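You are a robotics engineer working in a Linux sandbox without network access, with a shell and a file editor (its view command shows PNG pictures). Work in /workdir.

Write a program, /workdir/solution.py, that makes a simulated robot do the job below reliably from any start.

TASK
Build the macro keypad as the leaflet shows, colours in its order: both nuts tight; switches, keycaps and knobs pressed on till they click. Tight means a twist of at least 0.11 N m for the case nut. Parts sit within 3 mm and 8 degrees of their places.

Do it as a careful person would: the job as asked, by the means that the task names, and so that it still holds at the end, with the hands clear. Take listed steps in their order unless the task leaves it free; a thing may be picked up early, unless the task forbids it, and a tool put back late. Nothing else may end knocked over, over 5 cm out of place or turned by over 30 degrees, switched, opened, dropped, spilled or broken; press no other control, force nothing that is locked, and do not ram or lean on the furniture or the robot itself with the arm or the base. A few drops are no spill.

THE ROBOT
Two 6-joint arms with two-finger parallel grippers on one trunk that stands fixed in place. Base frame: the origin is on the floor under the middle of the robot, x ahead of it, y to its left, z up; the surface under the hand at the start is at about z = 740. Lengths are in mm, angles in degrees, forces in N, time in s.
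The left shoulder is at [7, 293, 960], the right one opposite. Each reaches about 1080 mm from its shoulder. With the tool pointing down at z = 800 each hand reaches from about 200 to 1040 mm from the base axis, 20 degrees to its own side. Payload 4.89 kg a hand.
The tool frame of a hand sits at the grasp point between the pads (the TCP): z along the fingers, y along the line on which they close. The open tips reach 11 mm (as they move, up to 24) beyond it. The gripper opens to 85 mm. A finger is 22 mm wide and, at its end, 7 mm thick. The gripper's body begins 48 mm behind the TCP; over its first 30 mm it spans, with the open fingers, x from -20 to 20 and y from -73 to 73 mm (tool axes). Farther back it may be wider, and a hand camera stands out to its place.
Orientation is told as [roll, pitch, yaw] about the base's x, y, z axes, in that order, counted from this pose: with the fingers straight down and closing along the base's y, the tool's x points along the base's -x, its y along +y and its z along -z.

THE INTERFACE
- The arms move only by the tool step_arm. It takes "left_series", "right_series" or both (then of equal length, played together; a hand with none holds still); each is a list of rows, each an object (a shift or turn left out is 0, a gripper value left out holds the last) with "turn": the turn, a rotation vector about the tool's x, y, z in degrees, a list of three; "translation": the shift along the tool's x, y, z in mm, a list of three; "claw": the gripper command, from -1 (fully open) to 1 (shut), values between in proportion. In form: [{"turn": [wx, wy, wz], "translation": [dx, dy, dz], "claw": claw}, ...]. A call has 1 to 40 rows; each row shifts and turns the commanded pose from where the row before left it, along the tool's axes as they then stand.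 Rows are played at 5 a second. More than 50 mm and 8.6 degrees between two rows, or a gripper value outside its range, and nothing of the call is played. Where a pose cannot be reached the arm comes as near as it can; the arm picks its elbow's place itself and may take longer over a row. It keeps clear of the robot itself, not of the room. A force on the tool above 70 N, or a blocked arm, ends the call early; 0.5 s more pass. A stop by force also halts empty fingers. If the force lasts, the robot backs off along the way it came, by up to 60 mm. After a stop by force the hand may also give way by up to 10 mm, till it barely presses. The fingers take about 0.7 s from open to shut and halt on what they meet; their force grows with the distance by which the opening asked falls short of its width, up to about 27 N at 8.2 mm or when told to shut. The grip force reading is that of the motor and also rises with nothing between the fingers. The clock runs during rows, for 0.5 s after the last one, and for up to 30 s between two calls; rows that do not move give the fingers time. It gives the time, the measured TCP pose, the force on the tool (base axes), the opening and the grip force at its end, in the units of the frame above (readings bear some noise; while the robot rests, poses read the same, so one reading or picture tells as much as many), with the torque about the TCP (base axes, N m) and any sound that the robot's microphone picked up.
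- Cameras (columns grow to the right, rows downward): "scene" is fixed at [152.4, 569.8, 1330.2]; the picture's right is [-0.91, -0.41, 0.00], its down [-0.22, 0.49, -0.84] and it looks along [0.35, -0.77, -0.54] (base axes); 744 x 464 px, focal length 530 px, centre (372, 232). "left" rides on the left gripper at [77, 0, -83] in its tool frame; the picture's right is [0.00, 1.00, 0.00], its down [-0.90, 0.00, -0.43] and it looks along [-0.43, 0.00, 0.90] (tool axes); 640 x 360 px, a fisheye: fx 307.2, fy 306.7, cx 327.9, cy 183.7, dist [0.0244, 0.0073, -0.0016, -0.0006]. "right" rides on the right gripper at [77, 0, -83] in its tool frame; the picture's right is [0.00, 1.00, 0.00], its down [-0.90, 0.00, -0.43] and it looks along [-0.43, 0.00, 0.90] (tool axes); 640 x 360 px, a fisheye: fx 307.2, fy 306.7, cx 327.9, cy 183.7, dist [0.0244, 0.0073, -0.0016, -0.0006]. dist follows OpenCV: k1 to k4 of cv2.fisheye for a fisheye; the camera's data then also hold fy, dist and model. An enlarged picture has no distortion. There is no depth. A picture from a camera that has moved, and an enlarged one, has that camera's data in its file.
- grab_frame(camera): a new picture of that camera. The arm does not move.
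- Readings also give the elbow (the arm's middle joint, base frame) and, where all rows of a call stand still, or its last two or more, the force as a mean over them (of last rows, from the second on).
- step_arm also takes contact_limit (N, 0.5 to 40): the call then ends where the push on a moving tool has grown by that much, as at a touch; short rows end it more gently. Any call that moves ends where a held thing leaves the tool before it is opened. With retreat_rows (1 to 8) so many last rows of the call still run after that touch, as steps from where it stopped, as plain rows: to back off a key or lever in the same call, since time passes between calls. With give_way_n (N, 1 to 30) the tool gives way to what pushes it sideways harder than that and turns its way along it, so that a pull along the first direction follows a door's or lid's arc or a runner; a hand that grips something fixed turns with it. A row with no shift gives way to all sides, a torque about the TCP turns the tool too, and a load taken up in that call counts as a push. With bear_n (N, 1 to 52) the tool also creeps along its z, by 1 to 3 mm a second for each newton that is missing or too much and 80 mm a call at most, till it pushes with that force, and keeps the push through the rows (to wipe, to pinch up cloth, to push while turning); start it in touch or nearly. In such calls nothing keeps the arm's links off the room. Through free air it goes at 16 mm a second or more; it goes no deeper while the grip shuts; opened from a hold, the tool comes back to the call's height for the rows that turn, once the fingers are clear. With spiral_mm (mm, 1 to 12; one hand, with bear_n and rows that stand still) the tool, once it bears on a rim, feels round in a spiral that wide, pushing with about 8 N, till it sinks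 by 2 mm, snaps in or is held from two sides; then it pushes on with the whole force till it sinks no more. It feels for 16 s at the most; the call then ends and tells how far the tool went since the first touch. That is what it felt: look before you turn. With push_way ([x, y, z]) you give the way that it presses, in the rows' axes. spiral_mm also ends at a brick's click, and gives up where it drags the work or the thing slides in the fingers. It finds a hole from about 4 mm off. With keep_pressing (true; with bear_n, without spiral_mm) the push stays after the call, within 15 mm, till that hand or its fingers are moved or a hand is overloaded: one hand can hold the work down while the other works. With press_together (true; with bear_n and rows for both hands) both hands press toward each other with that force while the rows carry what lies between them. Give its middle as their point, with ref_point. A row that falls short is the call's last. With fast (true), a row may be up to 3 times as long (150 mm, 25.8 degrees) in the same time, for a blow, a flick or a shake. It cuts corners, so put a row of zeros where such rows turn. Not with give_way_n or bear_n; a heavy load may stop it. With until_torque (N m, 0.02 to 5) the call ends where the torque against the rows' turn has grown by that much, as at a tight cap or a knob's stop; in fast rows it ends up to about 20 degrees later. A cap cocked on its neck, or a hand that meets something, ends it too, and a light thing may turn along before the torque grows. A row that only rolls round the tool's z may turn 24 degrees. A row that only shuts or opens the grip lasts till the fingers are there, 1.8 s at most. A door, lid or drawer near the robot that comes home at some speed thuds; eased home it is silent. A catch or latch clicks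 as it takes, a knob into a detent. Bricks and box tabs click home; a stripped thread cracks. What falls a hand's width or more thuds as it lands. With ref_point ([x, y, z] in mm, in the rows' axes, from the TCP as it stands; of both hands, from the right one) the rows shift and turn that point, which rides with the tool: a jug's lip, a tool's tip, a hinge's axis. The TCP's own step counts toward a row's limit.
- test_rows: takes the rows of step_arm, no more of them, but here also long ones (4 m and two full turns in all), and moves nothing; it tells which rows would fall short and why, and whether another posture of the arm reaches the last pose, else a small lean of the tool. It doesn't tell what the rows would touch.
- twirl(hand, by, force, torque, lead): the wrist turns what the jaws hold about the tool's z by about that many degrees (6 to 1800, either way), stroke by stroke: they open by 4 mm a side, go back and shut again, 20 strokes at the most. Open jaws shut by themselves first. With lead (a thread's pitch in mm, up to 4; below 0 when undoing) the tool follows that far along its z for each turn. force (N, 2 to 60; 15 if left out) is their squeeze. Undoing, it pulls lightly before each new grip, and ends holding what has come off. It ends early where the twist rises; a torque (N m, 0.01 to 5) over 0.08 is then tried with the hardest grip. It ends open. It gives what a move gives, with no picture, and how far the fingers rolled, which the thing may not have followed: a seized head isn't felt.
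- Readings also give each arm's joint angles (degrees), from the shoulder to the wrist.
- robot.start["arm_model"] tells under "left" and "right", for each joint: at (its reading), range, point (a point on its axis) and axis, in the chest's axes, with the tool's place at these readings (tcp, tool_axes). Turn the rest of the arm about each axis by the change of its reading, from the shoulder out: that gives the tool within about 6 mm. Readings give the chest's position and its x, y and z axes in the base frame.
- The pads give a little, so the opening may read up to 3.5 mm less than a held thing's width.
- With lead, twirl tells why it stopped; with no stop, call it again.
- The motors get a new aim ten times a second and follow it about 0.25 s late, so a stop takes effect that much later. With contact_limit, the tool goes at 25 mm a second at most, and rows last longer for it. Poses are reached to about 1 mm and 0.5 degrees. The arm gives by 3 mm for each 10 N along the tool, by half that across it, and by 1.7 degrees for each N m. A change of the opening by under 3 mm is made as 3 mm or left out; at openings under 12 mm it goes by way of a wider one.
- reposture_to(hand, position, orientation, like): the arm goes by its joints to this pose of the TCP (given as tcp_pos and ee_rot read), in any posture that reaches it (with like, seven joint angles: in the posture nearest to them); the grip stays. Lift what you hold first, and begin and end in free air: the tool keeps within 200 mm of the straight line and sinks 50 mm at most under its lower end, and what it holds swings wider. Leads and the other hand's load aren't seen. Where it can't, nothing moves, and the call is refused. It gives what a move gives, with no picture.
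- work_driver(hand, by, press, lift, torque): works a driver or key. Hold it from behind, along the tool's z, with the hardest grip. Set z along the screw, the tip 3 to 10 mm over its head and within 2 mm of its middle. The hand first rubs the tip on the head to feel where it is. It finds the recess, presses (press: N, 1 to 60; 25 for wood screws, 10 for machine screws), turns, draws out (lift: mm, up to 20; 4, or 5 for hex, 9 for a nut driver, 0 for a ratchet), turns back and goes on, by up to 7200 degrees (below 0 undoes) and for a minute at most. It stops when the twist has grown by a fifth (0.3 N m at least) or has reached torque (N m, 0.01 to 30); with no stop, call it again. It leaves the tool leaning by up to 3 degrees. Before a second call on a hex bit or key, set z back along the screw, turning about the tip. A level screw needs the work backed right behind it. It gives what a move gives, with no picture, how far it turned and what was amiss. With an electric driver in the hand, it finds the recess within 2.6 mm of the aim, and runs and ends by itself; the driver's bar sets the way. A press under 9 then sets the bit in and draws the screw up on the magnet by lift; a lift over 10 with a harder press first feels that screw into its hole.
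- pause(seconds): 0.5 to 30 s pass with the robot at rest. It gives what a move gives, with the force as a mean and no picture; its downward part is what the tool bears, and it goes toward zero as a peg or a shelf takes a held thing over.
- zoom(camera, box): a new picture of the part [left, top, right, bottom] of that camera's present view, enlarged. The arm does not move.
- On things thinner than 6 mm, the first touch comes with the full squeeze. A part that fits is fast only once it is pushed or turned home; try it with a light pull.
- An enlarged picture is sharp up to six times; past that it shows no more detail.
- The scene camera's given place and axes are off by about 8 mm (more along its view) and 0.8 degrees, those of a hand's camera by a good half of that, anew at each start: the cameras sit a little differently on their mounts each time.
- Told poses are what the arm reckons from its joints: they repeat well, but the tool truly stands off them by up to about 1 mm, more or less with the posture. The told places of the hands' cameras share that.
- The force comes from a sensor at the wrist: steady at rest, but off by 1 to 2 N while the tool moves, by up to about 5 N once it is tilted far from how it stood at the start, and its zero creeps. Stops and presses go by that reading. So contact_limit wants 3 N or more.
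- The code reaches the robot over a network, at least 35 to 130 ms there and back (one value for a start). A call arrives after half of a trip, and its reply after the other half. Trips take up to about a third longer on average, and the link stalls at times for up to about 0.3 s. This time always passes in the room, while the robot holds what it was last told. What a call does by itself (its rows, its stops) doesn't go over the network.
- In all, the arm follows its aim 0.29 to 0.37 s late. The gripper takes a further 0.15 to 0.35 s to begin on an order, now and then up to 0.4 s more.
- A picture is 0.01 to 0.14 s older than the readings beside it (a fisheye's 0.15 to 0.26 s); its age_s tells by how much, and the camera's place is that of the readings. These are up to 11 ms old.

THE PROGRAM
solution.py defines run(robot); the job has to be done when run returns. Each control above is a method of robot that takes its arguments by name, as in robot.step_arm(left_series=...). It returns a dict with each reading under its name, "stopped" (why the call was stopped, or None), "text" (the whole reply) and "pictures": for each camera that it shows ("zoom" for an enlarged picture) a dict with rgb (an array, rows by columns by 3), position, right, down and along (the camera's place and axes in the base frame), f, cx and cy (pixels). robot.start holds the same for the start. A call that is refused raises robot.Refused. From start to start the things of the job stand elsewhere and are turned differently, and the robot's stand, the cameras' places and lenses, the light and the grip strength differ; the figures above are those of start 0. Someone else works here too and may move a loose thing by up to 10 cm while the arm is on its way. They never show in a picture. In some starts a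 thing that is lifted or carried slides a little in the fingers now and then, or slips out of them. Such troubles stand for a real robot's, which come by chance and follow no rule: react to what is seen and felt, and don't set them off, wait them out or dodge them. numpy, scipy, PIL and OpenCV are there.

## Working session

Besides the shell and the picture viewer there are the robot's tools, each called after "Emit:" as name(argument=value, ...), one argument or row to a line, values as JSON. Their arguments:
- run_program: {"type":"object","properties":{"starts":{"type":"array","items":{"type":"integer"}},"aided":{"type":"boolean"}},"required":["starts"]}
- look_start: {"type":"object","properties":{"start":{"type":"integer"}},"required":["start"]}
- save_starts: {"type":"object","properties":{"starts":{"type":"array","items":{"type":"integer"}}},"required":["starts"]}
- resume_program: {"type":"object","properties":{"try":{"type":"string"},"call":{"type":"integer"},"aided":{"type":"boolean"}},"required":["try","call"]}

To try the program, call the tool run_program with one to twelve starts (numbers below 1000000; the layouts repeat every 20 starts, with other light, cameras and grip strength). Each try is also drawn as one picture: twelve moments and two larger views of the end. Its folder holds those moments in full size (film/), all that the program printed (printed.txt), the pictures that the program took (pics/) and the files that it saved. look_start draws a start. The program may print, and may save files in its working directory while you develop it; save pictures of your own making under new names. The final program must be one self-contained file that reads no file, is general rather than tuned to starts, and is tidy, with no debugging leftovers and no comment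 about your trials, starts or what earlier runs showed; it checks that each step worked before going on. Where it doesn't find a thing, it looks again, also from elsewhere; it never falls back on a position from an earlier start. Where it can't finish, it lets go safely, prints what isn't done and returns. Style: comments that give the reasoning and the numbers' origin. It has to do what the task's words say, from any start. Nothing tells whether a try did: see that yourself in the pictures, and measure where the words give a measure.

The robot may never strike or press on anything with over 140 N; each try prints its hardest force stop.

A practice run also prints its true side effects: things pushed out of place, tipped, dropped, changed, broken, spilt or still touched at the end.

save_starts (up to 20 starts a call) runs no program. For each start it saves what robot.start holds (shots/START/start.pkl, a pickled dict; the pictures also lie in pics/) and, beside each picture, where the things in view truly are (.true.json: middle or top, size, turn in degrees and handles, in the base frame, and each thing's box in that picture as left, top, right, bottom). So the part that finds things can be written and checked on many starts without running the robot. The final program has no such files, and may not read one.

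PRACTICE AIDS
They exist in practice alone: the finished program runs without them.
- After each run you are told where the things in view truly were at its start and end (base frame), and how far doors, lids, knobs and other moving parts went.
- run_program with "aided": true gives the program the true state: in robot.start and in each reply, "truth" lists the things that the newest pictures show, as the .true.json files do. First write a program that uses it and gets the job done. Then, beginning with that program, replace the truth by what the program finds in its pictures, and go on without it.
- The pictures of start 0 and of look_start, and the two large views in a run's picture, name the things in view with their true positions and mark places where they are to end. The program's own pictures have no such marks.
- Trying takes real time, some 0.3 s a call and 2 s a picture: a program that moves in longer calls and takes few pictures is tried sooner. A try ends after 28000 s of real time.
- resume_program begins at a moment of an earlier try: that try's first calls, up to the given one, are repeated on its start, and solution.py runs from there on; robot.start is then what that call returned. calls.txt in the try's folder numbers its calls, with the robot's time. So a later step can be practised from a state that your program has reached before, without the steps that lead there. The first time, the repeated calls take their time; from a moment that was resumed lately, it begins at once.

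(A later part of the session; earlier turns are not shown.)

```bash
cd /workdir; cat src/70_job.py
```

```text
# ---------------------------------------------------------------------------------------------
# The job.
# ---------------------------------------------------------------------------------------------

ATTEMPTS = 10  # for each part
NUT_TORQUE = 0.16  # N m: half as much again as the 0.11 asked for, for the sensor's error
CLICK_FORCES = (22, 33, 40)  # N: push fits take 6 to 30
# A part that sticks on its rim is tried again at these shifts, about as large as its play.
NEAR, FAR = ([Pose(turn(Z * way) @ X * r) for way in range(0, 360, 60)] for r in (0.9, 1.8))
SKEWS = [Pose(R=turn(Z * yaw)) for yaw in (0.45, -0.45)]  # as much at the studs, for board and plate
SETBACKS = (Trouble, ValueError, IndexError, cv2.error)  # the others come of a picture that shows too little to fit


def steps(colours):
    """The leaflet's steps: each part's name, and its seat in the case's frame."""
    return ([(name, (*at, POCKET_Z)) for name, at in POCKETS.items()]
            + [("board", (0, 0, BOARD_Z)), ("plate", (0, 0, PLATE_Z))]
            + [("nut", (*at, PLATE_TOP)) for at in STUDS]
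            + [("switch", (*at, PLATE_Z)) for at in KEYS]
            + [(f"{colour} cap", (*at, PLATE_Z + 14.5)) for colour, at in zip(colours, KEYS)]
            + [("knob", (*at, PLATE_Z + 9.3)) for at in SHAFTS])


class Builder(Handler):
    def __init__(self, robot):
        super().__init__(robot)
        self.steps = steps(CAP_HUES)  # until the leaflet is read
        self.last_picture = None  # a hand, and its picture of the keypad as it stands

    @property
    def clicks(self):
        """How many have been heard so far."""
        return sum(hand.clicks for hand in self.hands)

    def build(self):
        self.get_ready()
        self.survey()
        self.steps = steps(self.read_leaflet())
        failures = 0
        while len(self.bench.built) < len(self.steps):
            name, place = self.steps[len(self.bench.built)]
            try:
                if failures:
                    self.empty_hands()
                    self.survey(failures)
                    self.look_for_stray(name)
                self.build_in(name, Pose(place))
                failures = 0
            except SETBACKS as trouble:
                failures += 1
                print(f"{name}, attempt {failures}: {trouble}")
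                if failures == ATTEMPTS:
                    raise

    def look_for_stray(self, name):
        """A small part that fell onto the keypad is hard to tell from those in it, but for the change."""
        missing = self.bench.missing
        if missing and self.last_picture:
            hand, before = self.last_picture
            self.bench.add_stray(name if name in missing else missing[0], before, self.picture_keypad(hand))

    def build_in(self, name, seat):
        """Brings a part to its seat; first uncovers it or sets it right if need be."""
        bench = self.bench
        for _ in range(7):
            thing, grasp = self.choose(name, seat)
            grasp = grasp or self.plan_relay(thing) or self.plan_look(thing)
            self.approach(thing, grasp)
            if str(thing) == name and self.has_gone_in(thing, seat):
                return self.finish_off(thing, grasp.hand, seat)
            grasp = self.plan_direct(thing, seat)[0] if str(thing) == name else None
            if grasp:
                self.pick(thing, grasp)
                return self.put_in(grasp, seat)
            if not bench.lying_on(thing) and (self.misses_at(thing) % 4 == 3 or not self.relay(thing)):
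                self.nudge(thing)
        raise Trouble(f"the {name} couldn't be brought into a good hold")

    def choose(self, name, seat):
        """The thing to take next, which may be one that is in the way, and a direct grasp if it has one."""
        bench = self.bench
        if bench.uncovered:
            self.survey()
        found = ([thing for thing in bench.things if bench.over_keypad(thing.middle)]
                 or [thing for thing in bench.things if str(thing) == name]
                 or [thing for thing in bench.things if thing.kind is BOARD and thing.pose.p[2] > MAT_Z + 4])
        if not found:  # nor does the board lie on something that may be this part
            raise Trouble(f"no {name} is to be seen")
        plans = [(self.plan_direct(thing, seat) if str(thing) == name else (None, np.inf), thing) for thing in found]
        (grasp, _), thing = min(plans, key=lambda plan: plan[0][1])
        return next(((other, None) for other in bench.lying_on(thing)), (thing, grasp))

    def has_gone_in(self, thing, seat):
        """Whether a part that was let go or lost already sits in its seat, if not yet home."""
        off = thing.middle - (self.bench.keypad.pose * seat)(thing.kind.middle)
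        askew = abs(wrap(thing.pose.yaw - self.bench.keypad.pose.yaw, 90))
        if thing.kind is CAP and (askew > 7 or askew > 4 and self.plan_direct(thing, seat)[0]):
            return False  # it sits on its stem at any turn, so it is better taken off again
        if thing.kind in SMALL:
            return np.hypot(*off[:2]) < 3 and off[2] < FITTINGS[thing.kind].stop + 2.5 and thing.pose.tilt < 8
        return np.hypot(*off[:2]) < 3 and off[2] < 2.5 and abs(wrap(thing.pose.tilt, 180)) < 5

    def finish_off(self, thing, hand, seat):
        """Tightens or presses home a part that was found in its seat."""
        seat = min((seat * like for like in likenesses(thing.kind)),
                   key=lambda place: abs(wrap((self.bench.keypad.pose * place).yaw - thing.pose.yaw)))
        turned = np.linalg.norm(turn_vector((self.bench.keypad.pose * seat).R.T @ thing.pose.R))
        if thing.kind not in SMALL and turned > 90:
            print(f"The {thing} fell into its pocket the wrong way round, and the fingers can't get at it.")
        if thing.kind is NUT:
            grasp = self.plan_direct(thing, seat)[0]
            if grasp is None:
                raise Trouble("there is no room to turn the nut")
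            hand = grasp.hand
            self.reach_for(thing, grasp)
            self.tighten(hand)
            hand.move(hand.aim.back(HOVER), step=20)
        self.bench.things.remove(thing)
        self.make_fast(hand, thing, seat, self.clicks)

    def find_keypad(self, views, seat):
        """Case and mat are loose, so the keypad is measured anew around each seat."""
        keypad = self.bench.keypad
        pose, quality = fit_keypad(self.bench.face, keypad.pose, views, keypad.pose(seat.p))
        if quality < 0.4:
            raise Trouble("the keypad isn't where it was")
        keypad.pose = pose

    def check_hold(self, hand):
        """Measures how the part sits in the fingers now."""
        kind, expected = hand.thing.kind, hand.pose * hand.hold
        views = self.views_of(hand, kind, expected)
        for view in views:
            view.blockers.pop()  # the part itself
        # The fingers fix the part along y, and square up one with wide flat sides better than a
        # picture could. A small part's tilt is only good to 2 degrees in one view.
        small = kind in SMALL
        turns = (1, 3, 1) if small else (3, 5, 3) if kind is BOARD else (0, 5, 0)
        firm, slid = (refine(kind, expected, views, (3, 0.5 if small else 1, z, *turns), (4, 3, 2, 1.2, 0.7, 0.5),
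                             hand.pose.R) for z in (0, 3))
        pose, quality = slid if slid[1] > firm[1] + 0.04 else firm  # one view tells little of depth
        shift = pose(kind.middle) - expected(kind.middle)
        tilt = angle(pose.R[:, 2], expected.R[:, 2])
        hand.hold = hand.pose.inverse() * (expected.shifted(shift) if small and tilt < 4 else pose)
        if quality < 0.4 or np.linalg.norm(shift) > (4.5 if small else 8) or tilt > (5 if small else 8):
            raise Trouble(f"the {hand.thing} has slid in the fingers")

    def find_shaft(self, views, seat):
        """A knob's seat: the board has play, so a shaft stands up to 0.8 mm off its hole in the plate."""
        keypad = self.bench.keypad.pose
        starts = [keypad * Pose(seat.p * [1, 1, 0]) * shift for shift in [Pose()] + NEAR]
        pose, quality = max((refine(SHAFT, start, views, (1, 1, 0, 0, 0, 0), (1, 0.7, 0.5)) for start in starts),
                            key=lambda fit: fit[1])
        return Pose([*keypad.inverse()(pose.p)[:2], seat.p[2]], seat.R) if quality > 0.5 else seat

    def lower_into(self, hand, seat):
        """Lowers what is held onto a seat, and feels around it till the part goes in."""
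        kind, fitting = hand.thing.kind, FITTINGS[hand.thing.kind]

        def tool(height, shift):
            return self.bench.keypad.pose * seat.shifted(Z * height) * shift * hand.hold.inverse()

        long = kind.radius > 100
        lowest = fitting.stop - 1.5 * (kind in SMALL)
        inside = fitting.stop + min(2.4, (fitting.rim - fitting.stop) / 2)
        for shift in [Pose()] + NEAR + (SKEWS if long else []) + FAR:
            hand.feel_to(tool(fitting.rim + 4, shift), 5)
            goal = tool(lowest, shift)
            if lowest + hand.feel_to(goal, 2) > fitting.rim + 4:
                raise Trouble(f"something lies on the seat of the {hand.thing}")
            if kind in SMALL and lowest + hand.way_to(goal) > inside:
                hand.press(9)  # enough for a chamfer to draw the arm aside; at 12 N a knob slides in the fingers
            height = lowest + hand.way_to(goal)
            if height < inside:
                return
            if long and height < fitting.rim - 3:  # caught on one stud only, it tips in the fingers
                hand.move(hand.aim.back(fitting.rim + 25 - height), step=10)
                self.check_hold(hand)
            else:
                hand.move(hand.aim.back(fitting.rim + 4 - height))
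        raise Trouble(f"the {hand.thing} doesn't go in")

    def put_in(self, grasp, seat):
        bench, hand, thing = self.bench, grasp.hand, grasp.hand.thing
        kind, fitting = thing.kind, FITTINGS[thing.kind]
        seat = self.plan_seat(kind, grasp, seat)[0]
        if seat is None:
            raise Trouble(f"there is no room to bring the {thing} to its seat")

        def tool(aside, height):
            return bench.keypad.pose * seat.shifted([aside, 0, height]) * hand.hold.inverse()

        # A large part would hide the case, so it waits on the side away from the camera.
        aside = 0 if kind in SMALL else 60 if tool(0, 0).R[0, 0] < 0.5 else -60
        self.travel(hand, tool(aside, max(fitting.rim, SHAFT_TOP - seat.p[2]) + 30 + 5 * (kind in SMALL)))
        views = self.views_of(hand, kind, bench.keypad.pose * seat, 150)
        self.find_keypad(views, seat)
        self.check_hold(hand)
        if aside:  # it crosses the rim just above the pins, so that it would not fall far
            low = SHAFT_TOP + 7 - seat.p[2]
            hand.follow(hand.way(hand.aim, tool(aside, low)) + hand.way(tool(aside, low), tool(0, low), 30))
        clicks = self.clicks
        self.lower_into(hand, self.find_shaft(views, seat) if kind is KNOB else seat)
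        if kind is NUT:
            self.tighten(hand)
        else:
            if kind in (SWITCH, CAP) and self.clicks == clicks:  # a knob would slide in the fingers first
                hand.press(CLICK_FORCES[0])
            hand.let_go(3.5)
        hand.move(hand.aim.back(HOVER), step=20)
        self.make_fast(hand, thing, seat, clicks)

    def make_fast(self, hand, thing, seat, clicks):
        """Presses on a part that was let go unless it has clicked, and checks that it is home."""
        if thing.kind in (SWITCH, CAP, KNOB) and self.clicks == clicks:
            self.check_seated(hand, thing, seat, FITTINGS[thing.kind].stop + 2)
            hand = self.press_on(hand, seat.p + Z * thing.kind.points[:, 2].max(), CLICK_FORCES)
            if self.clicks == clicks:
                print(f"No click was heard from the {thing}.")
        self.check_seated(hand, thing, seat, 2.2)
        if thing.kind is PLATE:  # one end can hang on the case's rim, which hardly shows
            for y in (96, -96):  # clear of the studs and shafts
                hand = self.press_on(hand, np.array([-6, y, PLATE_TOP]), CLICK_FORCES[:1])
        self.bench.add_built(thing, seat)
        self.last_picture = None
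        if seat.p[2] >= PLATE_Z:
            self.last_picture = hand, self.picture_keypad(hand)

    def press_on(self, near, point, forces):
        """Presses on a point of the keypad with shut fingers, with each force in turn till it clicks.

        Gives the hand that did it: the near one if that reaches.
        """
        # Closed along the row of keys, the fingertips are narrower than the key pitch.
        tools = [self.bench.keypad.pose * Pose(point + Z * tip_depth(0), turn(Z * yaw) @ DOWN) for yaw in (0, 180)]
        options = [(20 * (hand is not near), (hand, tool)) for hand in self.hands for tool in tools]
        choice = cheapest(options, lambda option: self.risk(*option, 0))[0]
        if choice is None:
            raise Trouble("there is no room to press it home")
        hand, tool = choice
        clicks = self.clicks
        self.travel(hand, tool.back(HOVER), 0)
        hand.move(tool.back(10), step=20)
        hand.feel_to(tool.back(-1), 2)
        for force in forces:
            if self.clicks == clicks:
                hand.press(force)
        hand.move(tool.back(HOVER - 15), step=20)
        hand.set_width(40)
        return hand

    def tighten(self, hand):
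        """Screws the nut down its stud, 6 turns of 1 mm, till the twist has risen as asked."""
        hand.thing = None
        for _ in range(5):  # a call lasts a minute at most, which is about two and a half turns
            hand.read(hand.call("twirl", hand=hand.side, by=1800, force=15, torque=NUT_TORQUE, lead=1))
            hand.aim = hand.pose
            if "rose" in hand.stopped:
                return
            if "nothing" in hand.stopped:
                raise Trouble("the nut has come off its stud")
        raise Trouble("the nut doesn't get tight")

    def seat_error(self, hand, kind, seat):
        """Looks at a seat: how far from it the part lies (infinite if it isn't seen there)."""
        keypad = self.bench.keypad
        views = self.views_of(hand, kind, keypad.pose * seat, 110 if kind.radius < 100 else None)
        if kind.radius < 100:
            self.find_keypad([view.behind(kind, keypad.pose * seat) for view in views], seat)
        expected = keypad.pose * seat
        pose, quality = refine(kind, expected, [view.behind(keypad.kind, keypad.pose) for view in views],
                               (0.5, 0.5, 3, 2, 2, 2), (3, 2, 1.2, 0.7, 0.5))
        # An empty pocket has the part's outline, but nothing of its colour, which the hand's shadow dulls.
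        there = quality > 0.35 and (kind in SMALL or looks_right(kind, pose, views, least=0.25))
        return np.linalg.norm(pose(kind.middle) - expected(kind.middle)) if there else np.inf

    def check_seated(self, hand, thing, seat, tolerance):
        """Looks at the part that was let go, in doubt also from straight above."""
        if self.seat_error(hand, thing.kind, seat) > tolerance:
            self.travel(hand, self.raised(hand, hand.aim * Pose((-55, 0, -15)), TRAVEL_Z))
            if self.seat_error(hand, thing.kind, seat) > tolerance + 0.8:
                raise Trouble(f"the {thing} isn't home")

    def empty_hands(self):
        """Backs out of any touch, and sets down what is held."""
        for hand in self.hands:
            if hand.aim.p[2] < TRAVEL_Z - 20:
                hand.move(hand.aim.back(25), step=15)
            if hand.thing:
                grasp = Grasp(hand, hand.hold.inverse(), hand.width)
                self.set_down(hand, self.plan_setting_down(hand.thing, grasp, hand.pose.p))

    def abandon(self, hand):
        """Lowers what couldn't be brought to a free place onto whatever is under it, and parks."""
        if hand.thing:
            height = (hand.pose * hand.hold)(hand.thing.kind.points)[:, 2].min() - TABLE_Z
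            hand.feel_to(hand.aim.shifted(-Z * height), 10)
            hand.let_go(6)
        self.park(hand)

    def withdraw(self):
        """Ends with the hands empty and clear, as far as they can be moved."""
        for step in [self.empty_hands] + [functools.partial(self.abandon, hand) for hand in self.hands]:
            try:
                step()
            except SETBACKS as trouble:
                print(trouble)


def run(robot):
    builder = Builder(robot)
    try:
        builder.build()
    except SETBACKS as trouble:
        left = [name for name, _ in builder.steps[len(builder.bench.built):]]
        print(f"Stopped because {trouble}. Not built in: {', '.join(left)}.")
    builder.withdraw()
```

```bash
cd /workdir; cat src/60_handling.py
```

```text
# ---------------------------------------------------------------------------------------------
# Handling: choosing a grasp, looking closely, picking up, and setting a part down elsewhere.
# A choice has a cost; one point is about as bad as losing a millimetre of room.
# ---------------------------------------------------------------------------------------------

class Grasp(NamedTuple):
    hand: Hand
    tool: Pose  # in the thing's frame
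    width: float
    gap: float = 4  # on each side, before the fingers close


class Fitting(NamedTuple):
    """How a part is held on its way into the keypad, and what it meets there."""
    width: float
    tips: float  # how far above the part's foot the fingertips stay
    places: list  # where the fingers may take it, the best first
    yaws: tuple  # of the closing line, from the part's y
    rim: float  # the height above its seat at which it sticks if it misses
    stop: float  # the height above its seat at which lowering ends if it has gone in


MIDDLE, ASIDE = [(0, 0)], [(0, 0), (2.5, 0), (-2.5, 0)]  # a finger is wider than the key pitch
FITTINGS = {
    # The pockets leave no room for fingers: these two drop in from where the tips reach the tray.
    # Closing fingers rebound, and ride up over a wide part unless they overlap it by 6 mm or so.
    WEIGHT: Fitting(56, 3, [(x, 0) for x in (0, 5, -5)], (0,), 10.2, 7.6),
    BATTERY: Fitting(46, 3, [(x, 0) for x in (0, 5, -5)], (0, 180), 10.2, 7.6),
    # The board fills the tray, so it is held by a shaft, with the pads bearing its long end.
    BOARD: Fitting(6, 11.1, SHAFTS, (0, 180), 17.8, 0.3),
    PLATE: Fitting(44, 2, [(0, y) for y in (0, 30, -30, 60, -60)], (90, -90), 16.2, 2.4),
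    NUT: Fitting(17.8, 8, MIDDLE, (0,), 8.2, 6),
    SWITCH: Fitting(14, 9.8, ASIDE, (0,), 8, 1.6),
    CAP: Fitting(18, 1.5, ASIDE, (0,), 3.8, 2.1),
    KNOB: Fitting(19.6, 5, MIDDLE, (0,), 9.7, 1),
}


def likenesses(kind):
    """The turns after which a part is the same again."""
    return [Pose(R=turn(Z * yaw)) for yaw in range(0, 360, kind.period or 15)]


def upright_holds(kind):
    """(cost, tool pose in the part's frame) for the holds in which it can be built in."""
    fitting = FITTINGS[kind]
    return [(0.5 * k, Pose([*place, fitting.tips + tip_depth(fitting.width)], turn(Z * yaw) @ DOWN))
            for k, place in enumerate(fitting.places) for yaw in fitting.yaws]


def web_holds():
    """(cost, tool pose, width) for holds on the plate that need no room beside it.

    A corner of each finger reaches 5 mm into a key hole, and they close on the web between the two.
    From its underside they lean with the camera low, which leaves them the way to turn it over.
    """
    web = np.r_[np.mean(KEYS[-2:], axis=0), 3]
    return [(10, face * Pose(web - R @ [-11 * side, 0, tip_depth(5)], R), 5)
            for face, side, lean in ((Pose(), 1, 44), (PLATE.flip, -1, -48))
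            for R in (turn(Z * yaw) @ turn(Y * lean) @ DOWN for yaw in (0, 180))]


def any_holds(thing):
    """(cost, tool pose in the part's frame, width) for all holds on a part, however it lies."""
    kind, down = thing.kind, -thing.pose.R[2]
    closings = [turn(Z * yaw) @ Y for yaw in range(0, 360, 90 if kind.period else 10)] + [Z, -Z]
    for y in closings:
        if abs(y @ down) > (0.72 if kind.period or abs(y[2]) else 0.2):
            continue
        width = np.ptp(kind.points @ y)
        for lean in range(-35, 36, 7):
            z = turn(y * lean) @ unit(down - y * (y @ down))
            R = np.c_[np.cross(y, z), y, z]
            for beyond, aside in itertools.product((4.5, 2.5, 0.5), (0, 3, -3, 6, -6)):
                cost = 0.05 * angle(z, down) + 10 * abs(y @ down) + (4.5 - beyond) + 0.4 * abs(aside) + 5 * abs(y[2])
                if width < 70 and angle(z, down) < 48:
                    yield cost, Pose(kind.middle + R @ [aside, 0, beyond - tip_depth(width)], R), width


def best_slant(kind, tool, width):
    """How far to slant the tool, camera up, so that a part in this hold is set down best.

    Gives a cost with it: most for each further regrasp, and some for what is left to gravity.
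    """
    base = np.ptp(kind.solids[0][np.abs(kind.solids[0][:, 2]) < 0.1, 0]) / 2
    tipping = np.degrees(np.arctan(base / kind.middle[2]))  # from a greater tilt it falls onto its side
    options = []
    for slant in range(-28, 65, 4):  # past 64 degrees the gripper's plug meets the bench
        axes = turn(Y * slant) @ DOWN
        part = Pose(R=axes) * tool.inverse()
        spare = (fingers(round(width)).points @ axes[2]).min() - part(kind.points)[:, 2].min()
        if spare > 1.8:
            if part.tilt <= (0.6 * tipping if kind in SMALL else tipping - 5):
                options.append((0.2 * part.tilt + 0.03 * abs(slant), slant))
            elif kind.radius < 100 and 75 < part.tilt < (110 if kind in SMALL else 100):  # on its side, half way
                options.append((60 + 0.2 * abs(part.tilt - 88) + 0.03 * abs(slant), slant))
    return min(options, default=(np.inf, 0))


class Handler(Mover):
    def __init__(self, robot):
        super().__init__(robot)
        self.misses = []  # for each grasp that failed: the tool's pose, and where the part lay

    def misses_at(self, thing):
        return sum(np.linalg.norm(place - thing.middle) < 12 for _, place in self.misses)

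    def risk(self, hand, pose, width, without=None):
        """The cost of a tool pose and of the straight way into it; infinite if it can't be had."""
        if not (hand.reaches(pose) and hand.reaches(pose.back(HOVER + 15))):
            return np.inf
        points = self.skin(hand, pose, width)
        if pose.R[2, 2] > -0.97:
            points = np.vstack([points - pose.R[:, 2] * by for by in (0, 15, 30)])
        room = self.bench.room(points, 6, without)
        if room < 0.5:
            return np.inf
        repeats = sum(np.linalg.norm(miss.p - pose.p) < 8 and angle(miss.R[:, 2], pose.R[:, 2]) < 10
                      and abs(miss.R[:, 1] @ pose.R[:, 1]) > 0.93 for miss, _ in self.misses)
        across = max(0, -hand.sign * pose.p[1] - 150)  # far on the other side, the other hand does better
        return (12 / room + 0.5 * max(0, self.bench.clutter_depth(points) + 4) + 15 * repeats
                + 0.005 * abs(hand.roll(pose)) + 0.03 * across)

    def grasp_risk(self, thing, grasp):
        """With a little more for a long way or turn, so that the hand at work is kept."""
        hand, pose = grasp.hand, thing.pose * grasp.tool
        effort = 0.005 * (np.linalg.norm(hand.aim.p - pose.p) + abs(hand.roll(pose) - hand.roll(hand.aim)))
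        return self.risk(hand, pose, grasp.width + 2 * grasp.gap) + effort

    def plan_seat(self, kind, grasp, seat):
        """Of the like poses at a seat (in the case's frame), the one with most room, and its cost."""
        def risk(place):
            lifted = place.shifted(Z * FITTINGS[kind].stop * (kind not in SMALL))
            tool = self.bench.keypad.pose * lifted * grasp.tool
            return sum(self.risk(grasp.hand, tool, grasp.width + extra) for extra in (0, 6)) / 2
        return cheapest([(0, seat * like) for like in likenesses(kind)], risk)

    def plan_direct(self, thing, seat):
        """The best grasp that takes a part straight to its seat (or None), and its cost."""
        steep = thing.pose.tilt > (3 if thing.kind in SMALL else 25)
        if steep or self.bench.lying_on(thing) or self.misses_at(thing) % 4 > 1:  # after two misses, try another way
            return None, np.inf
        width, options = FITTINGS[thing.kind].width, []
        for hand, (cost, tool) in itertools.product(self.hands, upright_holds(thing.kind)):
            cost += self.plan_seat(thing.kind, Grasp(hand, tool, width), seat)[1]
            options += [(cost, Grasp(hand, like * tool, width, gap))
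                        for like in likenesses(thing.kind) for gap in (4, 2)]
        return cheapest(options, lambda grasp: self.grasp_risk(thing, grasp))

    def plan_look(self, thing):
        """A grasp of the air over a part, from before which it can be looked at."""
        options = []
        for hand, lean, yaw, lift in itertools.product(self.hands, (0, 25, 45, -25), range(0, 360, 45), (0, 30, 60)):
            outward = turn(unit(np.cross(thing.middle - hand.base, Z)) * lean)  # a leaning tool reaches farther
            tool = Pose(thing.middle + Z * lift, outward @ turn(Z * yaw) @ DOWN)
            options.append((0.1 * lift + 0.3 * abs(lean), Grasp(hand, thing.pose.inverse() * tool, 20)))
        grasp = cheapest(options, lambda grasp: self.grasp_risk(thing, grasp))[0]
        if grasp is None:
            raise Trouble(f"the {thing} is out of reach")
        return grasp

    def plan_relay(self, thing):
        """The best grasp for setting a part down elsewhere, upright if it can be (or None)."""
        kind = thing.kind
        holds = [] if kind is BOARD else web_holds() if kind is PLATE else list(any_holds(thing))
        if thing.pose.tilt < 55:
            holds += [(cost, like * tool, FITTINGS[kind].width)
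                      for cost, tool in upright_holds(kind) for like in likenesses(kind)]
        options = []
        for cost, tool, width in holds:
            if (thing.pose * tool)(fingers(round(width)).points)[:, 2].min() > TABLE_Z + 1:
                cost += best_slant(kind, tool, width)[0]
                options += [(cost, Grasp(hand, tool, width, gap)) for hand in self.hands for gap in (4, 2)]
        return cheapest(options, lambda grasp: self.grasp_risk(thing, grasp))[0]

    def plan_setting_down(self, thing, grasp, near):
        """A tool pose that sets the part down at a free place near a point, where both hands reach."""
        kind, hand = thing.kind, grasp.hand
        slant = best_slant(kind, grasp.tool, grasp.width)[1]
        axes = [turn(Z * yaw) @ turn(Y * slant) @ DOWN @ grasp.tool.R.T for yaw in range(0, 360, 30)]
        options = []
        if kind in SMALL:  # the room around it doesn't depend on its turn
            places = [(kind.resting(R, pose(kind.middle), pose.p[2]), room)
                      for pose, room in self.bench.free_places(kind, np.eye(3)) for R in axes]
        else:
            places = [place for R in axes[::3] for place in self.bench.free_places(kind, R)]
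        for pose, room in places:
            middle = pose(kind.middle)
            far = max(np.linalg.norm((middle - each.base)[:2]) for each in self.hands) > 860
            far |= abs(middle[1]) > SHARED_Y - 30
            options.append((0.02 * np.linalg.norm(middle - near) + 150 / room + 10 * far, pose * grasp.tool))
        tool = cheapest(options, lambda tool: self.risk(hand, tool, grasp.width + 12))[0]
        if tool is None:
            raise Trouble(f"there is no free place for the {thing}")
        return tool

    def plan_nudge(self, thing):
        """A level stroke of the shut fingers: the hand, the pose at which it meets the part, and the shift.

        A part that hangs on the rim of its pocket is pushed downhill, any other into the open.
        """
        def risk(stroke):
            hand, touch, shift = stroke
            return self.risk(hand, touch.shifted(-3 * unit(shift)), 0) + self.risk(hand, touch.shifted(shift), 0, thing)

        outline = thing.pose(thing.kind.cloud) - thing.middle
        shifts = []
        for shift in circle(15, 0):
            moved = outline[outline[:, 2] > 0] + thing.middle + shift
            room = min(self.bench.room(moved, 15, thing), -self.bench.clutter_depth(moved * [1, 1, 0]))
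            shifts.append((10 + 60 / max(1, room), shift))
        normal = thing.pose.R[:, 2]
        if thing.kind not in SMALL and self.bench.over_keypad(thing.middle) and abs(normal[2]) < 0.998:
            shifts.append((0, 5 * unit(normal * normal[2] * [1, 1, 0])))
        options = []
        for (cost, shift), tips in itertools.product(shifts, np.arange(-2, outline[:, 2].max() - 1.5, 2)):
            way = unit(shift)
            before = outline[(outline[:, 2] > tips) & (np.abs(outline @ np.cross(Z, way)) < 8)]
            if len(before):  # the narrow side of the fingers, 11 mm from their middle, does the pushing
                p = thing.middle + way * ((before @ way).min() - 11) + Z * (tips + tip_depth(0))
                options += [(cost + 0.3 * tips, (hand, Pose(p, np.c_[x, np.cross(-Z, x), -Z]), shift))
                            for hand in self.hands for x in (way, -way)]
        return cheapest(options, risk)[0]

    # Looking closely

    def approach(self, thing, grasp):
        """Looks at a part from above and then from before the grasp, and fits its pose anew."""
        hand, width = grasp.hand, grasp.width + 2 * grasp.gap
        hover = (thing.pose * grasp.tool).back(HOVER)
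        level = turn_onto(hover.R[:, 2], -Z) @ hover.R
        spot = thing.pose(grasp.tool.p * [1, 1, 0])
        stands = [(cost + 2 * (R is not level) + 0.05 * (z - TRAVEL_Z), Pose(spot, R) * Pose((x, y, spot[2] - z)))
                  for cost, x, y in ((0, -55, 0), (2, -20, 65), (2, -20, -65))
                  for z in (TRAVEL_Z, 890, 940) for R in (level, hover.R)]
        above = next((pose for _, pose in sorted(stands, key=lambda stand: stand[0])
                      if hand.reaches(pose) and self.is_free(hand, pose, width)), None)
        views = []
        for pose in (above or self.raised(hand, hover, 940), hover):
            self.travel(hand, pose, width)
            views += self.views_of(hand, thing.kind, thing.pose)
        for view in views:
            view.blockers += [(other.kind, other.pose) for other in self.bench.things
                              if other is not thing and other.kind not in SMALL]
        self.measure(thing, views)

    def measure(self, thing, views):
        kind, floors = thing.kind, self.bench.supports(thing.middle)
        if kind in SMALL:
            pose, score = fit_small(kind, views, thing.middle, floors, closely=True)
            there = score > 1.12 and (kind is not CAP or cap_colour(pose, views) == thing.colour)
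        else:
            pose, quality = fit_large(kind, thing.pose, views, floors)
            there = quality > 0.45 - 0.1 * min(2, self.bench.doubts(thing))  # less if a new survey insists
        if not there:
            self.bench.phantoms.append(thing)
            raise Trouble(f"the {thing} isn't where it was")
        thing.pose = pose

    # Picking up and setting down

    def reach_for(self, thing, grasp):
        """Brings the open fingers round a part."""
        hand, goal = grasp.hand, thing.pose * grasp.tool
        self.travel(hand, goal.back(HOVER), grasp.width + 2 * grasp.gap)
        self.misses.append((goal, thing.middle))  # until it has worked
        if hand.feel_to(goal, 5) > 2:
            raise Trouble(f"the fingers touched something on their way to the {thing}")

    def pick(self, thing, grasp):
        hand, goal = grasp.hand, thing.pose * grasp.tool
        self.reach_for(thing, grasp)
        hand.set_width(0)
        if not -3.5 < hand.width - grasp.width < 2.5:  # the pads give by up to 3.5 mm
            trouble = Trouble(f"the fingers closed to {hand.width:.0f} mm at the {thing}")
            hand.set_width(max(hand.width + 6, grasp.width + 2 * grasp.gap))  # lest they lift what they caught
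            raise trouble
        self.misses.pop()
        self.bench.things.remove(thing)
        self.bench.uncovered |= thing.kind is BOARD and thing.pose.p[2] > MAT_Z + 4
        hand.thing, hand.grip_width = thing, hand.width
        off = goal.inverse()(hand.pose.p) * [1, 0, 1]  # along y the fingers have centred the part
        hand.hold = grasp.tool.inverse().shifted(-off)
        hand.move(hand.aim.shifted(Z * HOVER), step=20)

    def relay(self, thing):
        """Moves a part that was just looked at to a free place, or else the part next to it.

        Tells whether there was a way to do either.
        """
        grasp = self.plan_relay(thing)
        if grasp is None:
            outline = thing.pose(thing.kind.cloud)
            gaps = [(other.kind.distance(other.pose, outline, 25), other)
                    for other in self.bench.things if other is not thing]
            neighbour = cheapest([pair for pair in gaps if pair[0] < 25],
                                 lambda other: 0 if self.plan_relay(other) else np.inf)[0]
            return neighbour is not None and self.move_aside(neighbour)
        tool = self.plan_setting_down(thing, grasp, thing.middle)
        self.pick(thing, grasp)
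        self.set_down(grasp.hand, tool)
        return True

    def move_aside(self, thing):
        self.approach(thing, self.plan_relay(thing) or self.plan_look(thing))
        return self.plan_relay(thing) is not None and self.relay(thing)

    def nudge(self, thing):
        """Pushes a part that can't be taken where it lies."""
        stroke = self.plan_nudge(thing)
        if stroke is None:
            raise Trouble(f"there is no room to take or to push the {thing}")
        hand, touch, shift = stroke
        start = touch.shifted(-3 * unit(shift))
        self.misses.append((start, thing.middle))  # if it stays there, the next stroke is another
        self.travel(hand, start.back(HOVER), 0)
        if hand.feel_to(start, 5) > 2:
            raise Trouble(f"the fingers touched something on their way to the {thing}")
        hand.play(hand.rows(hand.way(start, touch.shifted(shift), 2) + 2 * [touch.shifted(shift)]), contact_limit=4)
        thing.pose = thing.pose.shifted((hand.pose.p - touch.p) * [1, 1, 0])
        hand.aim = hand.pose
        clear = hand.aim.shifted(-3 * unit(shift))
        hand.follow([clear, clear] + hand.way(clear, clear.back(HOVER), 20))

    def set_down(self, hand, tool):
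        thing = hand.thing
        self.travel(hand, tool.shifted(Z * HOVER))
        for height, step in ((8, 5), (-0.3, 2)):
            hand.feel_to(tool.shifted(Z * height), step)
        thing.pose = hand.pose * hand.hold
        hand.let_go(4 if thing.kind is PLATE else 6)  # the fingers may be in its holes
        self.bench.things.append(thing)
        if thing.kind is PLATE and thing.pose.tilt > 45:  # rising fingers would push it back over its edge
            hand.move(hand.aim.shifted(-25 * unit(hand.aim.R[:, 2] * [1, 1, 0])), step=3)
        hand.move(hand.aim.back(HOVER), step=20)
        if thing.pose.tilt < 75:  # it tips over its lowest edge onto its foot
            edge = min(thing.pose(thing.kind.points), key=lambda point: point[2])
            thing.pose = thing.pose.turned(turn_onto(thing.pose.R[:, 2], Z), edge)
            thing.pose = thing.kind.resting(thing.pose.R, thing.middle, self.bench.floors(thing.middle)[0])
```

```bash
cd /workdir; ls; ls runs | tail -12; cat dev/hook.py; cat /tmp/t9.py; cat /tmp/t8.py; cat dev/ev.py
```

```text
data
dev
pics
runs
shots
solution.py
src
start0
043_start50
043_start52
043_start56
043_start91
044_start56
045_start45
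045_start75
045_start76
045_start77
045_start79
045_start83
045_start94


# ======== development hook (not part of the final program) ========
import pickle, time, traceback
np.set_printoptions(suppress=True,precision=2,linewidth=200)
Pose.__repr__=lambda s:f'{s.p.round(1)} y{s.yaw:.1f} t{s.tilt:.1f}'
EV=[]; NOW=[0.,0]; LOGF=open('log.txt','w'); NV=[0]
def say(*a): print(f'{NOW[0]:6.0f} c{NOW[1]}',*a,file=LOGF,flush=True)
class Spy:
    def __init__(s,r): s.r=r; s.start=r.start; s.Refused=r.Refused; s.prev=None
    def __getattr__(s,n):
        def f(**k):
            o=getattr(s.r,n)(**k); NOW[0]=o.get('time_s',NOW[0]); NOW[1]+=1; s.last=o
            if n=='zoom' and s.prev=='step_arm' and 32<NOW[1]<200 and SETTLE:
                pp=s.r.pause(seconds=0.6); o2=s.r.zoom(**k); NOW[1]+=2
                a,b=(x['pictures']['zoom']['rgb'].mean(2)[100:400,170:470].astype(np.float32) for x in (o,o2))
                say('   settle',np.round(cv2.phaseCorrelate(cv2.GaussianBlur(a,(0,0),1.5),cv2.GaussianBlur(b,(0,0),1.5),cv2.createHanningWindow((300,300),cv2.CV_32F))[0],1),np.array(pp[k['camera']+'_tcp_pos'])-s.moved[k['camera']+'_tcp_pos'],round(o['pictures']['zoom']['f'])); o=o2
            s.prev=n
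            if n=='step_arm': s.moved=o
            snd=[l for l in o['text'].split('\n') if 'heard' in l]
            if snd or (o['stopped'] and 'contact_limit' not in k) or n=='twirl': say('   !',n,o['stopped'],*snd,o.get('fingers rolled',''))
            return o
        return f
def wrap_(cls,name,after=None,before=None):
    f=getattr(cls,name)
    def g(s,*a,**k):
        b=before(s,*a,**k) if before else None
        r=f(s,*a,**k)
        if after: after(s,r,b,*a,**k)
        return r
    setattr(cls,name,g)
def _z(s,v,b,*a):
    v.id=NOW[1]; v.meta=dict(id=NOW[1],f=v.f,centre=v.centre,camera=(v.camera.p,v.camera.R),side=s.side,width=s.width,tool=(s.pose.p,s.pose.R),hand=s)
wrap_(Hand,'zoom',_z)
def pk(p): return (p.p,p.R)
def tk(t): return (t.kind.name,t.colour,pk(t.pose))
def vk(v):
    m=dict(v.meta); m['white']=m.pop('hand').white; m['blockers']=[(getattr(s,'name','fingers'),pk(p)) for s,p in v.blockers]; return m
B_=[None]
def event(tag,views,**k):
    b=B_[0].bench
    EV.append(dict(tag=tag,views=[vk(v) for v in views],built=[tk(t) for t in b.built],things=[tk(t) for t in b.things],keypad=pk(b.keypad.pose),mat=b.mat and pk(b.mat),leaflet=b.leaflet and pk(b.leaflet),**k))
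    pickle.dump(EV,open('events.pkl','wb'))
_refine=refine; _fs=fit_small; _fl=fit_large
def refine(shape,pose,views,freedom=FLAT,reaches=(2,1.2,.7,.5),axes=np.eye(3)):
    import sys; who=sys._getframe(1).f_code.co_name
    if who=='<genexpr>': who=sys._getframe(2).f_code.co_name
    r=_refine(shape,pose,views,freedom,reaches,axes)
    if who in('check_hold','seat_error','final_check'):
        d=r[0](shape.middle)-pose(shape.middle)
        say('  ',who,shape.name,f'q{r[1]:.2f}','d',d@axes,'rot',turn_vector(r[0].R@pose.R.T)@axes,*([r[0]] if who=='find_keypad' else []))
        event(who,views,kind=shape.name,start=pk(pose),result=pk(r[0]),quality=r[1],freedom=freedom,reaches=reaches,axes=axes)
    return r
def fit_small(kind,views,spot,floors,closely=False):
    t=time.time(); r=_fs(kind,views,spot,floors,closely)
    if closely:
        say('   fit',kind.name,r[0],f's{r[1]:.2f}','d',r[0](kind.middle)-spot,f'{time.time()-t:.1f}s'); event('fit_small',views,kind=kind.name,spot=spot,floors=floors,result=pk(r[0]),quality=r[1])
    return r
def fit_large(kind,pose,views,floors):
    r=_fl(kind,pose,views,floors); say('   fit',kind.name,r[0],f'q{r[1]:.2f}','d',r[0].p-pose.p); event('fit_large',views,kind=kind.name,start=pk(pose),floors=floors,result=pk(r[0]),quality=r[1]); return r
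_fk=fit_keypad
def fit_keypad(shape,pose,views,near):
    r=_fk(shape,pose,views,near); loc=pose.inverse()(near)
    say('   keypad',f'q{r[1]:.2f}','d',(r[0](loc)-near)[:2],r[0]); event('find_keypad',views,kind='face',start=pk(pose),near=near,result=pk(r[0]),quality=r[1]); return r
def _rb(s,views,middle): event('survey',views,middle=middle)
def _ra(s,r,b,views,middle):
    import collections
    say('survey',s.keypad.pose,dict(collections.Counter(str(t).split()[0][:3] for t in s.things)))
    im=(255*np.clip(s.map.rgb/255.,0,1)**.8).astype(np.uint8); im[np.abs(s.clutter)<1.1]=(255,0,255)
    for t in s.things+[s.keypad,Thing(MAT,s.mat),Thing(LEAFLET,s.leaflet)]:
        for u in s.map.project(t.kind.edges(t.pose,s.map)[0]): cv2.circle(im,tuple(np.round(np.clip(u,-9999,9999)).astype(int)),0,(0,255,255),-1)
        if t.kind in SMALL: cv2.putText(im,f'{str(t)[:3]}{t.pose.tilt:.0f}',tuple(int(a) for a in s.map.project(t.middle)+[12,0]),0,.5,(255,255,0))
    cv2.imwrite(f'map{NOW[1]:04d}.jpg',im[:,:,::-1])
wrap_(Bench,'read',_ra,_rb)
wrap_(Mover,'read_leaflet',lambda s,r,b:say('leaflet',r))
wrap_(Hand,'calibrate',lambda s,r,b:say('calibrate',s.side,round(r,2),(MOUNT.inverse()*s.mount).p,s.white))
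wrap_(Hand,'feel_to',lambda s,r,b,goal,step:say('   feel left',round(r,1),'F',s.force,'off',s.pose.inverse()(goal.p)[:2],'stop' if s.stopped else '',*(['at',(B_[0].bench.keypad.pose.inverse()*s.pose*s.hold).p,s.side[0],round((s.pose*Pose(R=DOWN)).yaw)] if s.thing else [])))
wrap_(Hand,'press',lambda s,r,b,f:say('   press',f,'sank',round(b-s.pose.p[2],1),'F',s.force),lambda s,f:s.pose.p[2])
wrap_(Handler,'pick',lambda s,r,b,t,g:say('   picked w',g.hand.width),lambda s,t,g:say('  pick',t,g.hand.side,t.pose*g.tool*Pose(R=DOWN),'w',round(g.width,1),'gap',g.gap,'risk',round(s.risk(g.hand,t.pose*g.tool,g.width+2*g.gap),1)))
wrap_(Handler,'set_down',None,lambda s,h,t:say('  set down',h.thing,t*h.hold,'tool',t*Pose(R=DOWN)))
def _state(s):
    b=s.bench
    return dict(built=[tk(t) for t in b.built],keypad=pk(b.keypad.pose),hands=[(pk(h.mount),h.white) for h in s.hands])
wrap_(Builder,'finish_off',None,lambda s,t,h,seat:say('FINISH OFF',t))
wrap_(Builder,'build_in',None,lambda s,n,seat:(say('TAKE',n),pickle.dump(_state(s),open(f'state{NOW[1]:04d}.pkl','wb'))))
_ti=Trouble.__init__
def _t(s,*a): say('TROUBLE',*a); _ti(s,*a)
Trouble.__init__=_t
_bi=Builder.__init__
def _b(s,r): _bi(s,r); B_[0]=s
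Builder.__init__=_b
def _as(s,r,b,name,before,after):
    ch=cv2.GaussianBlur(np.minimum(np.linalg.norm(after/np.median(after/before)-before,axis=2),3),(0,0),5,borderType=cv2.BORDER_CONSTANT)
    say('   stray',name,s.missing,round(float(ch.max()),2),KEYPAD_FIELD[np.unravel_index(ch.argmax(),ch.shape)],len(s.things)-b)
    cv2.imwrite(f'diff{NOW[1]:04d}.png',np.clip(np.vstack([before**2,after**2,np.dstack([ch*80]*3)]),0,255)[:,:,::-1].astype(np.uint8))
wrap_(Bench,'add_stray',_as,lambda s,*a:len(s.things))
wrap_(Handler,'plan_nudge',lambda s,r,b,t:say('  NUDGE',t,t.pose,r and (r[0].side,r[1]*Pose(R=DOWN),r[2])))
def _fo(s,r,b,poses,width=None):
    d=np.linalg.norm(s.pose.p-poses[-1].p)
    if d>12: say('   SHORT',s.side,round(d),poses[-1].p.round(),s.pose.p.round())
wrap_(Hand,'follow',_fo)
_sw=fit_swivel
def fit_swivel(mount,shape,pose,views):
    r=_sw(mount,shape,pose,views); say('swivel',len(views),turn_vector(r[0].R@mount.R.T),f'q{r[1]:.2f}',pose); return r
DROPS={}
STOP=None; PER=1; DROPPED=[]
RNG=[None]
def _drop(s,r,b,hand):
    th=hand.thing; k=th.kind; key=k.name
    if not DROPS.get(key) or DROPPED.count(len(s.bench.built))>=PER: return
    DROPPED.append(len(s.bench.built))
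    if RNG[0] is None: RNG[0]=np.random.default_rng(int(abs(s.robot.start['right_tcp_pos'][0]*1000+hand.white[0]*1e6)))
    g=RNG[0]; DROPS[key]-=1; kp=s.bench.keypad.pose; cur=kp.inverse()*hand.aim*hand.hold
    if k in SMALL: p=cur.p+[g.normal(0,4),g.normal(0,8),-g.uniform(8,26)]; yaw=g.normal(0,8)
    else:
        high=g.random()<.35
        p=np.r_[g.uniform(-45,45),cur.p[1]+(g.uniform(-40,40) if high else 0),cur.p[2] if high else SHAFT_TOP+7]; yaw=g.normal(0,15)*high
    hand.move(kp*Pose(p,turn(Z*yaw)@cur.R)*hand.hold.inverse()); say('DROP',th,p,round(yaw))
    hand.thing=None; hand.set_width(min(85,hand.width+10)); raise Trouble('test drop')
wrap_(Builder,'check_hold',_drop)
_steps=steps
def steps(c): return _steps(c)[:STOP]
wrap_(Builder,'find_shaft',lambda s,r,b,v,seat:say('   shaft',(r.p-seat.p)[:2]))
SETTLE=False
RESUME=None
if RESUME:
    import base64; STS=pickle.loads(base64.b64decode(RESUME)); MORE=1
    KINDS={k.name:k for k in (WEIGHT,BATTERY,BOARD,PLATE)+SMALL}
    def _gr(s):
        global STOP
        NOW[1],ST=STS[min(STS,key=lambda t:abs(t-s.robot.start['time_s']))]; STOP=len(ST['built'])+MORE; say('RESUME',s.robot.start['time_s'],list(STS))
        for h,(m,w) in zip(s.hands,ST['hands']): h.mount,h.white=Pose(*m),np.array(w)
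        s.bench.keypad.pose=Pose(*ST['keypad'])
        for n,c,p in ST['built']: s.bench.add_built(Thing(KINDS[n],None,c),Pose(*p))
    Builder.get_ready=_gr
_run=run
def run(robot):
    t=time.time(); robot.start.setdefault('chest position',[0,0,960])
    try: _run(Spy(robot))
    except Exception: say(traceback.format_exc()); print('CRASH',traceback.format_exc()[-200:])
    finally: say('END built',len(B_[0].bench.built),'real',round(time.time()-t)); print('built',len(B_[0].bench.built),'sim',NOW[0])
import sys,os; A=sys.argv[1:]; sys.argv=['x']; exec(open('dev/ev.py').read())
np.set_printoptions(precision=1,suppress=True,linewidth=200)
_so=Bench.share_out
def so(s,G):
    _so(s,G); used={id(t) for t in s.things}
    for g in G:
        if g:
            k,(sc,t)=max(g.items(),key=lambda kv:kv[1][0]); u=[(n,round(v[0],2)) for n,v in g.items() if id(v[1]) in used]
            if sc>.7 and (not u or u[0][1]<1.3): print('    ',k,round(sc,2),t.middle,round(t.pose.tilt),u)
Bench.share_out=so
for a in A:
    r,c=a.split(':'); run=r.replace('_','_start')
    for e in events(run):
        if e['tag']=='survey' and str(e['views'][-1]['id']) in c.split(','):
            print(r,e['views'][-1]['id']); B=bench(e); V=views(e)
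            W={'038_21':dict(left=(-.03,-.26,.01),right=(-.07,.54,-.1)),'038_25':dict(left=(-.03,-.28,.08),right=(.01,.35,.02))}.get(r) if os.environ.get('FIX') else None
            if W:
                for v,m in zip(V,e['views']): v.camera=v.tool*Pose(R=turn(W[m['side']]))*v.tool.inverse()*v.camera
            B.read(V,e['middle']); print('   missing',B.missing)
import sys; sys.argv=['x']; exec(open('dev/ev.py').read())
class R: start=pickle.load(open('shots/3/start.pkl','rb'))
def builder(run,call):
    E=events(run); e=[e for e in E if 'result' in e and e['views'][-1]['id']==call][0]; s=[x for x in E if x['tag']=='survey' and x['views'][-1]['id']<call][-1]
    B=bench(s); B.read(views(s),s['middle']); b=bench(e); b.map,b.clutter=B.map,B.clutter
    H=Builder(R); H.bench=b
    spot=e.get('spot'); spot=Pose(*e['start']).p if spot is None else spot
    t=min(b.things,key=lambda t:np.linalg.norm(t.middle-spot)); t.pose=Pose(*e['result'])
    return H,t,e
if __name__=='__main__':
  for run,call in (('031_start34',1010),('031_start35',1004),('031_start37',155),('031_start51',797)):
    H,t,e=builder(run,call); seat=H.bench.keypad.pose*Pose(H.steps[len(H.bench.built)][1])
    print(run,t,t.pose,t.middle,'seat',seat)
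    for k in range(2):
        t0=time.time(); r=H.plan_nudge(t); print('   ',r and (r[0].side,r[1]*Pose(R=DOWN),'tips',r[1].p[2]-tip_depth(0),r[2]),round(time.time()-t0,1))
        if r: H.misses.append((r[1].shifted(-3*unit(r[2])),t.middle))
  for run,call in (('031_start34',178),('031_start35',118)):
    H,t,e=builder(run,call); t.pose=right_way_up(t.kind,t.pose,views(e)); print(t,t.pose)
    for k in range(2):
        t0=time.time(); g=H.plan_relay(t); tool=H.plan_setting_down(t,g,t.middle); p=tool*g.tool.inverse(); print('  ',g.hand.side,t.pose*g.tool*Pose(R=DOWN),g.width,'->',tool*Pose(R=DOWN),p,round(time.time()-t0,1))
        R_=turn(unit(np.cross(Z,p.R[:,2]))*(90-p.tilt))@p.R; t.pose=t.kind.resting(R_,p(t.kind.middle),H.bench.floors(p.p)[0])
exec(open('/workdir/dev/lib.py').read())
KINDS={k.name:k for k in (WEIGHT,BATTERY,BOARD,PLATE,CASE,LEAFLET)+SMALL}
def events(run): 
    E=pickle.load(open(f'runs/{run}/events.pkl','rb'))
    for e in E: e['run']=run
    return E
def thing(t): return Thing(KINDS[t[0]],Pose(*t[2]),t[1])
def bench(e):
    B=Bench(); B.keypad.pose=Pose(*e['keypad']); B.built=[thing(t) for t in e['built']]; B.things=[thing(t) for t in e['things']]
    bb,B.built=B.built,[]
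    if bb: B.built=bb[:-1]; B.add_built(bb[-1],bb[-1].pose)
    if e['mat']: B.mat=Pose(*e['mat']); B.leaflet=Pose(*e['leaflet'])
    return B
@functools.lru_cache(None)
def picmap(run):
    ids=[int(l.split()[0]) for l in open(f'runs/{run}/calls.txt') if l.split()[-1]=='zoom']
    fs=sorted(glob.glob(f'runs/{run}/pics/*_zoom.png'),key=lambda f:int(f.split('/')[-1].split('_')[0]))
    return dict(zip(ids[::-1],fs[::-1]))
def views(e,B=None):
    V=[]
    for m in e['views']:
        rgb=cv2.imread(picmap(e['run'])[m['id']])[:,:,::-1]
        bl=[(fingers(round(m['width'])) if n=='fingers' else KINDS.get(n) or (B or bench(e)).keypad.kind,Pose(*p)) for n,p in m['blockers']]
        v=View(np.float32(rgb/m['white']),m['f'],m['centre'],Pose(*m['camera']),bl); v.tool=Pose(*m['tool']); V.append(v)
    return V
def shape_of(e): return KINDS.get(e['kind']) or bench(e).face
def overlay(v,sh,pose,size=400,text='',start=None):
    im=u8(v.rgb,.7); k=size/640; im=cv2.resize(im,(size,size),interpolation=cv2.INTER_AREA)
    for p,col in ((start,(255,0,255)),(pose,(0,255,255))):
        if p is None: continue
        P=sh.edges(p,v)[0]
        for u in (v.project(P[v.shows(P)])+.5)*k-.5: cv2.circle(im,tuple(np.round(u).astype(int)),0,col,-1)
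    return label(im,text)
def show(E,size=400,cols=4,start=False):
    T=[]
    for e in E:
        for v in views(e): T.append(overlay(v,shape_of(e),Pose(*e['result']),size,f"{e['run'][4:]} c{e['views'][0]['id']} {e['tag']} {e['quality']:.2f}",Pose(*e['start']) if start and 'start' in e else None))
    grid(T,cols)
if __name__=='__main__' and sys.argv[0].endswith('ev.py'):
    E=[]
    for a in sys.argv[2:]:
        run,ids=a.split(':'); run=run.replace('_','_start') if 'start' not in run else run; lo=[list(map(int,x.split('-'))) for x in ids.split(',')]
        E+=[e for e in events(run) if 'result' in e and any(r[0]<=e['views'][-1]['id']<=r[-1] for r in lo)]
    sz=int(sys.argv[1]); show(E,sz,max(1,1600//sz))
```

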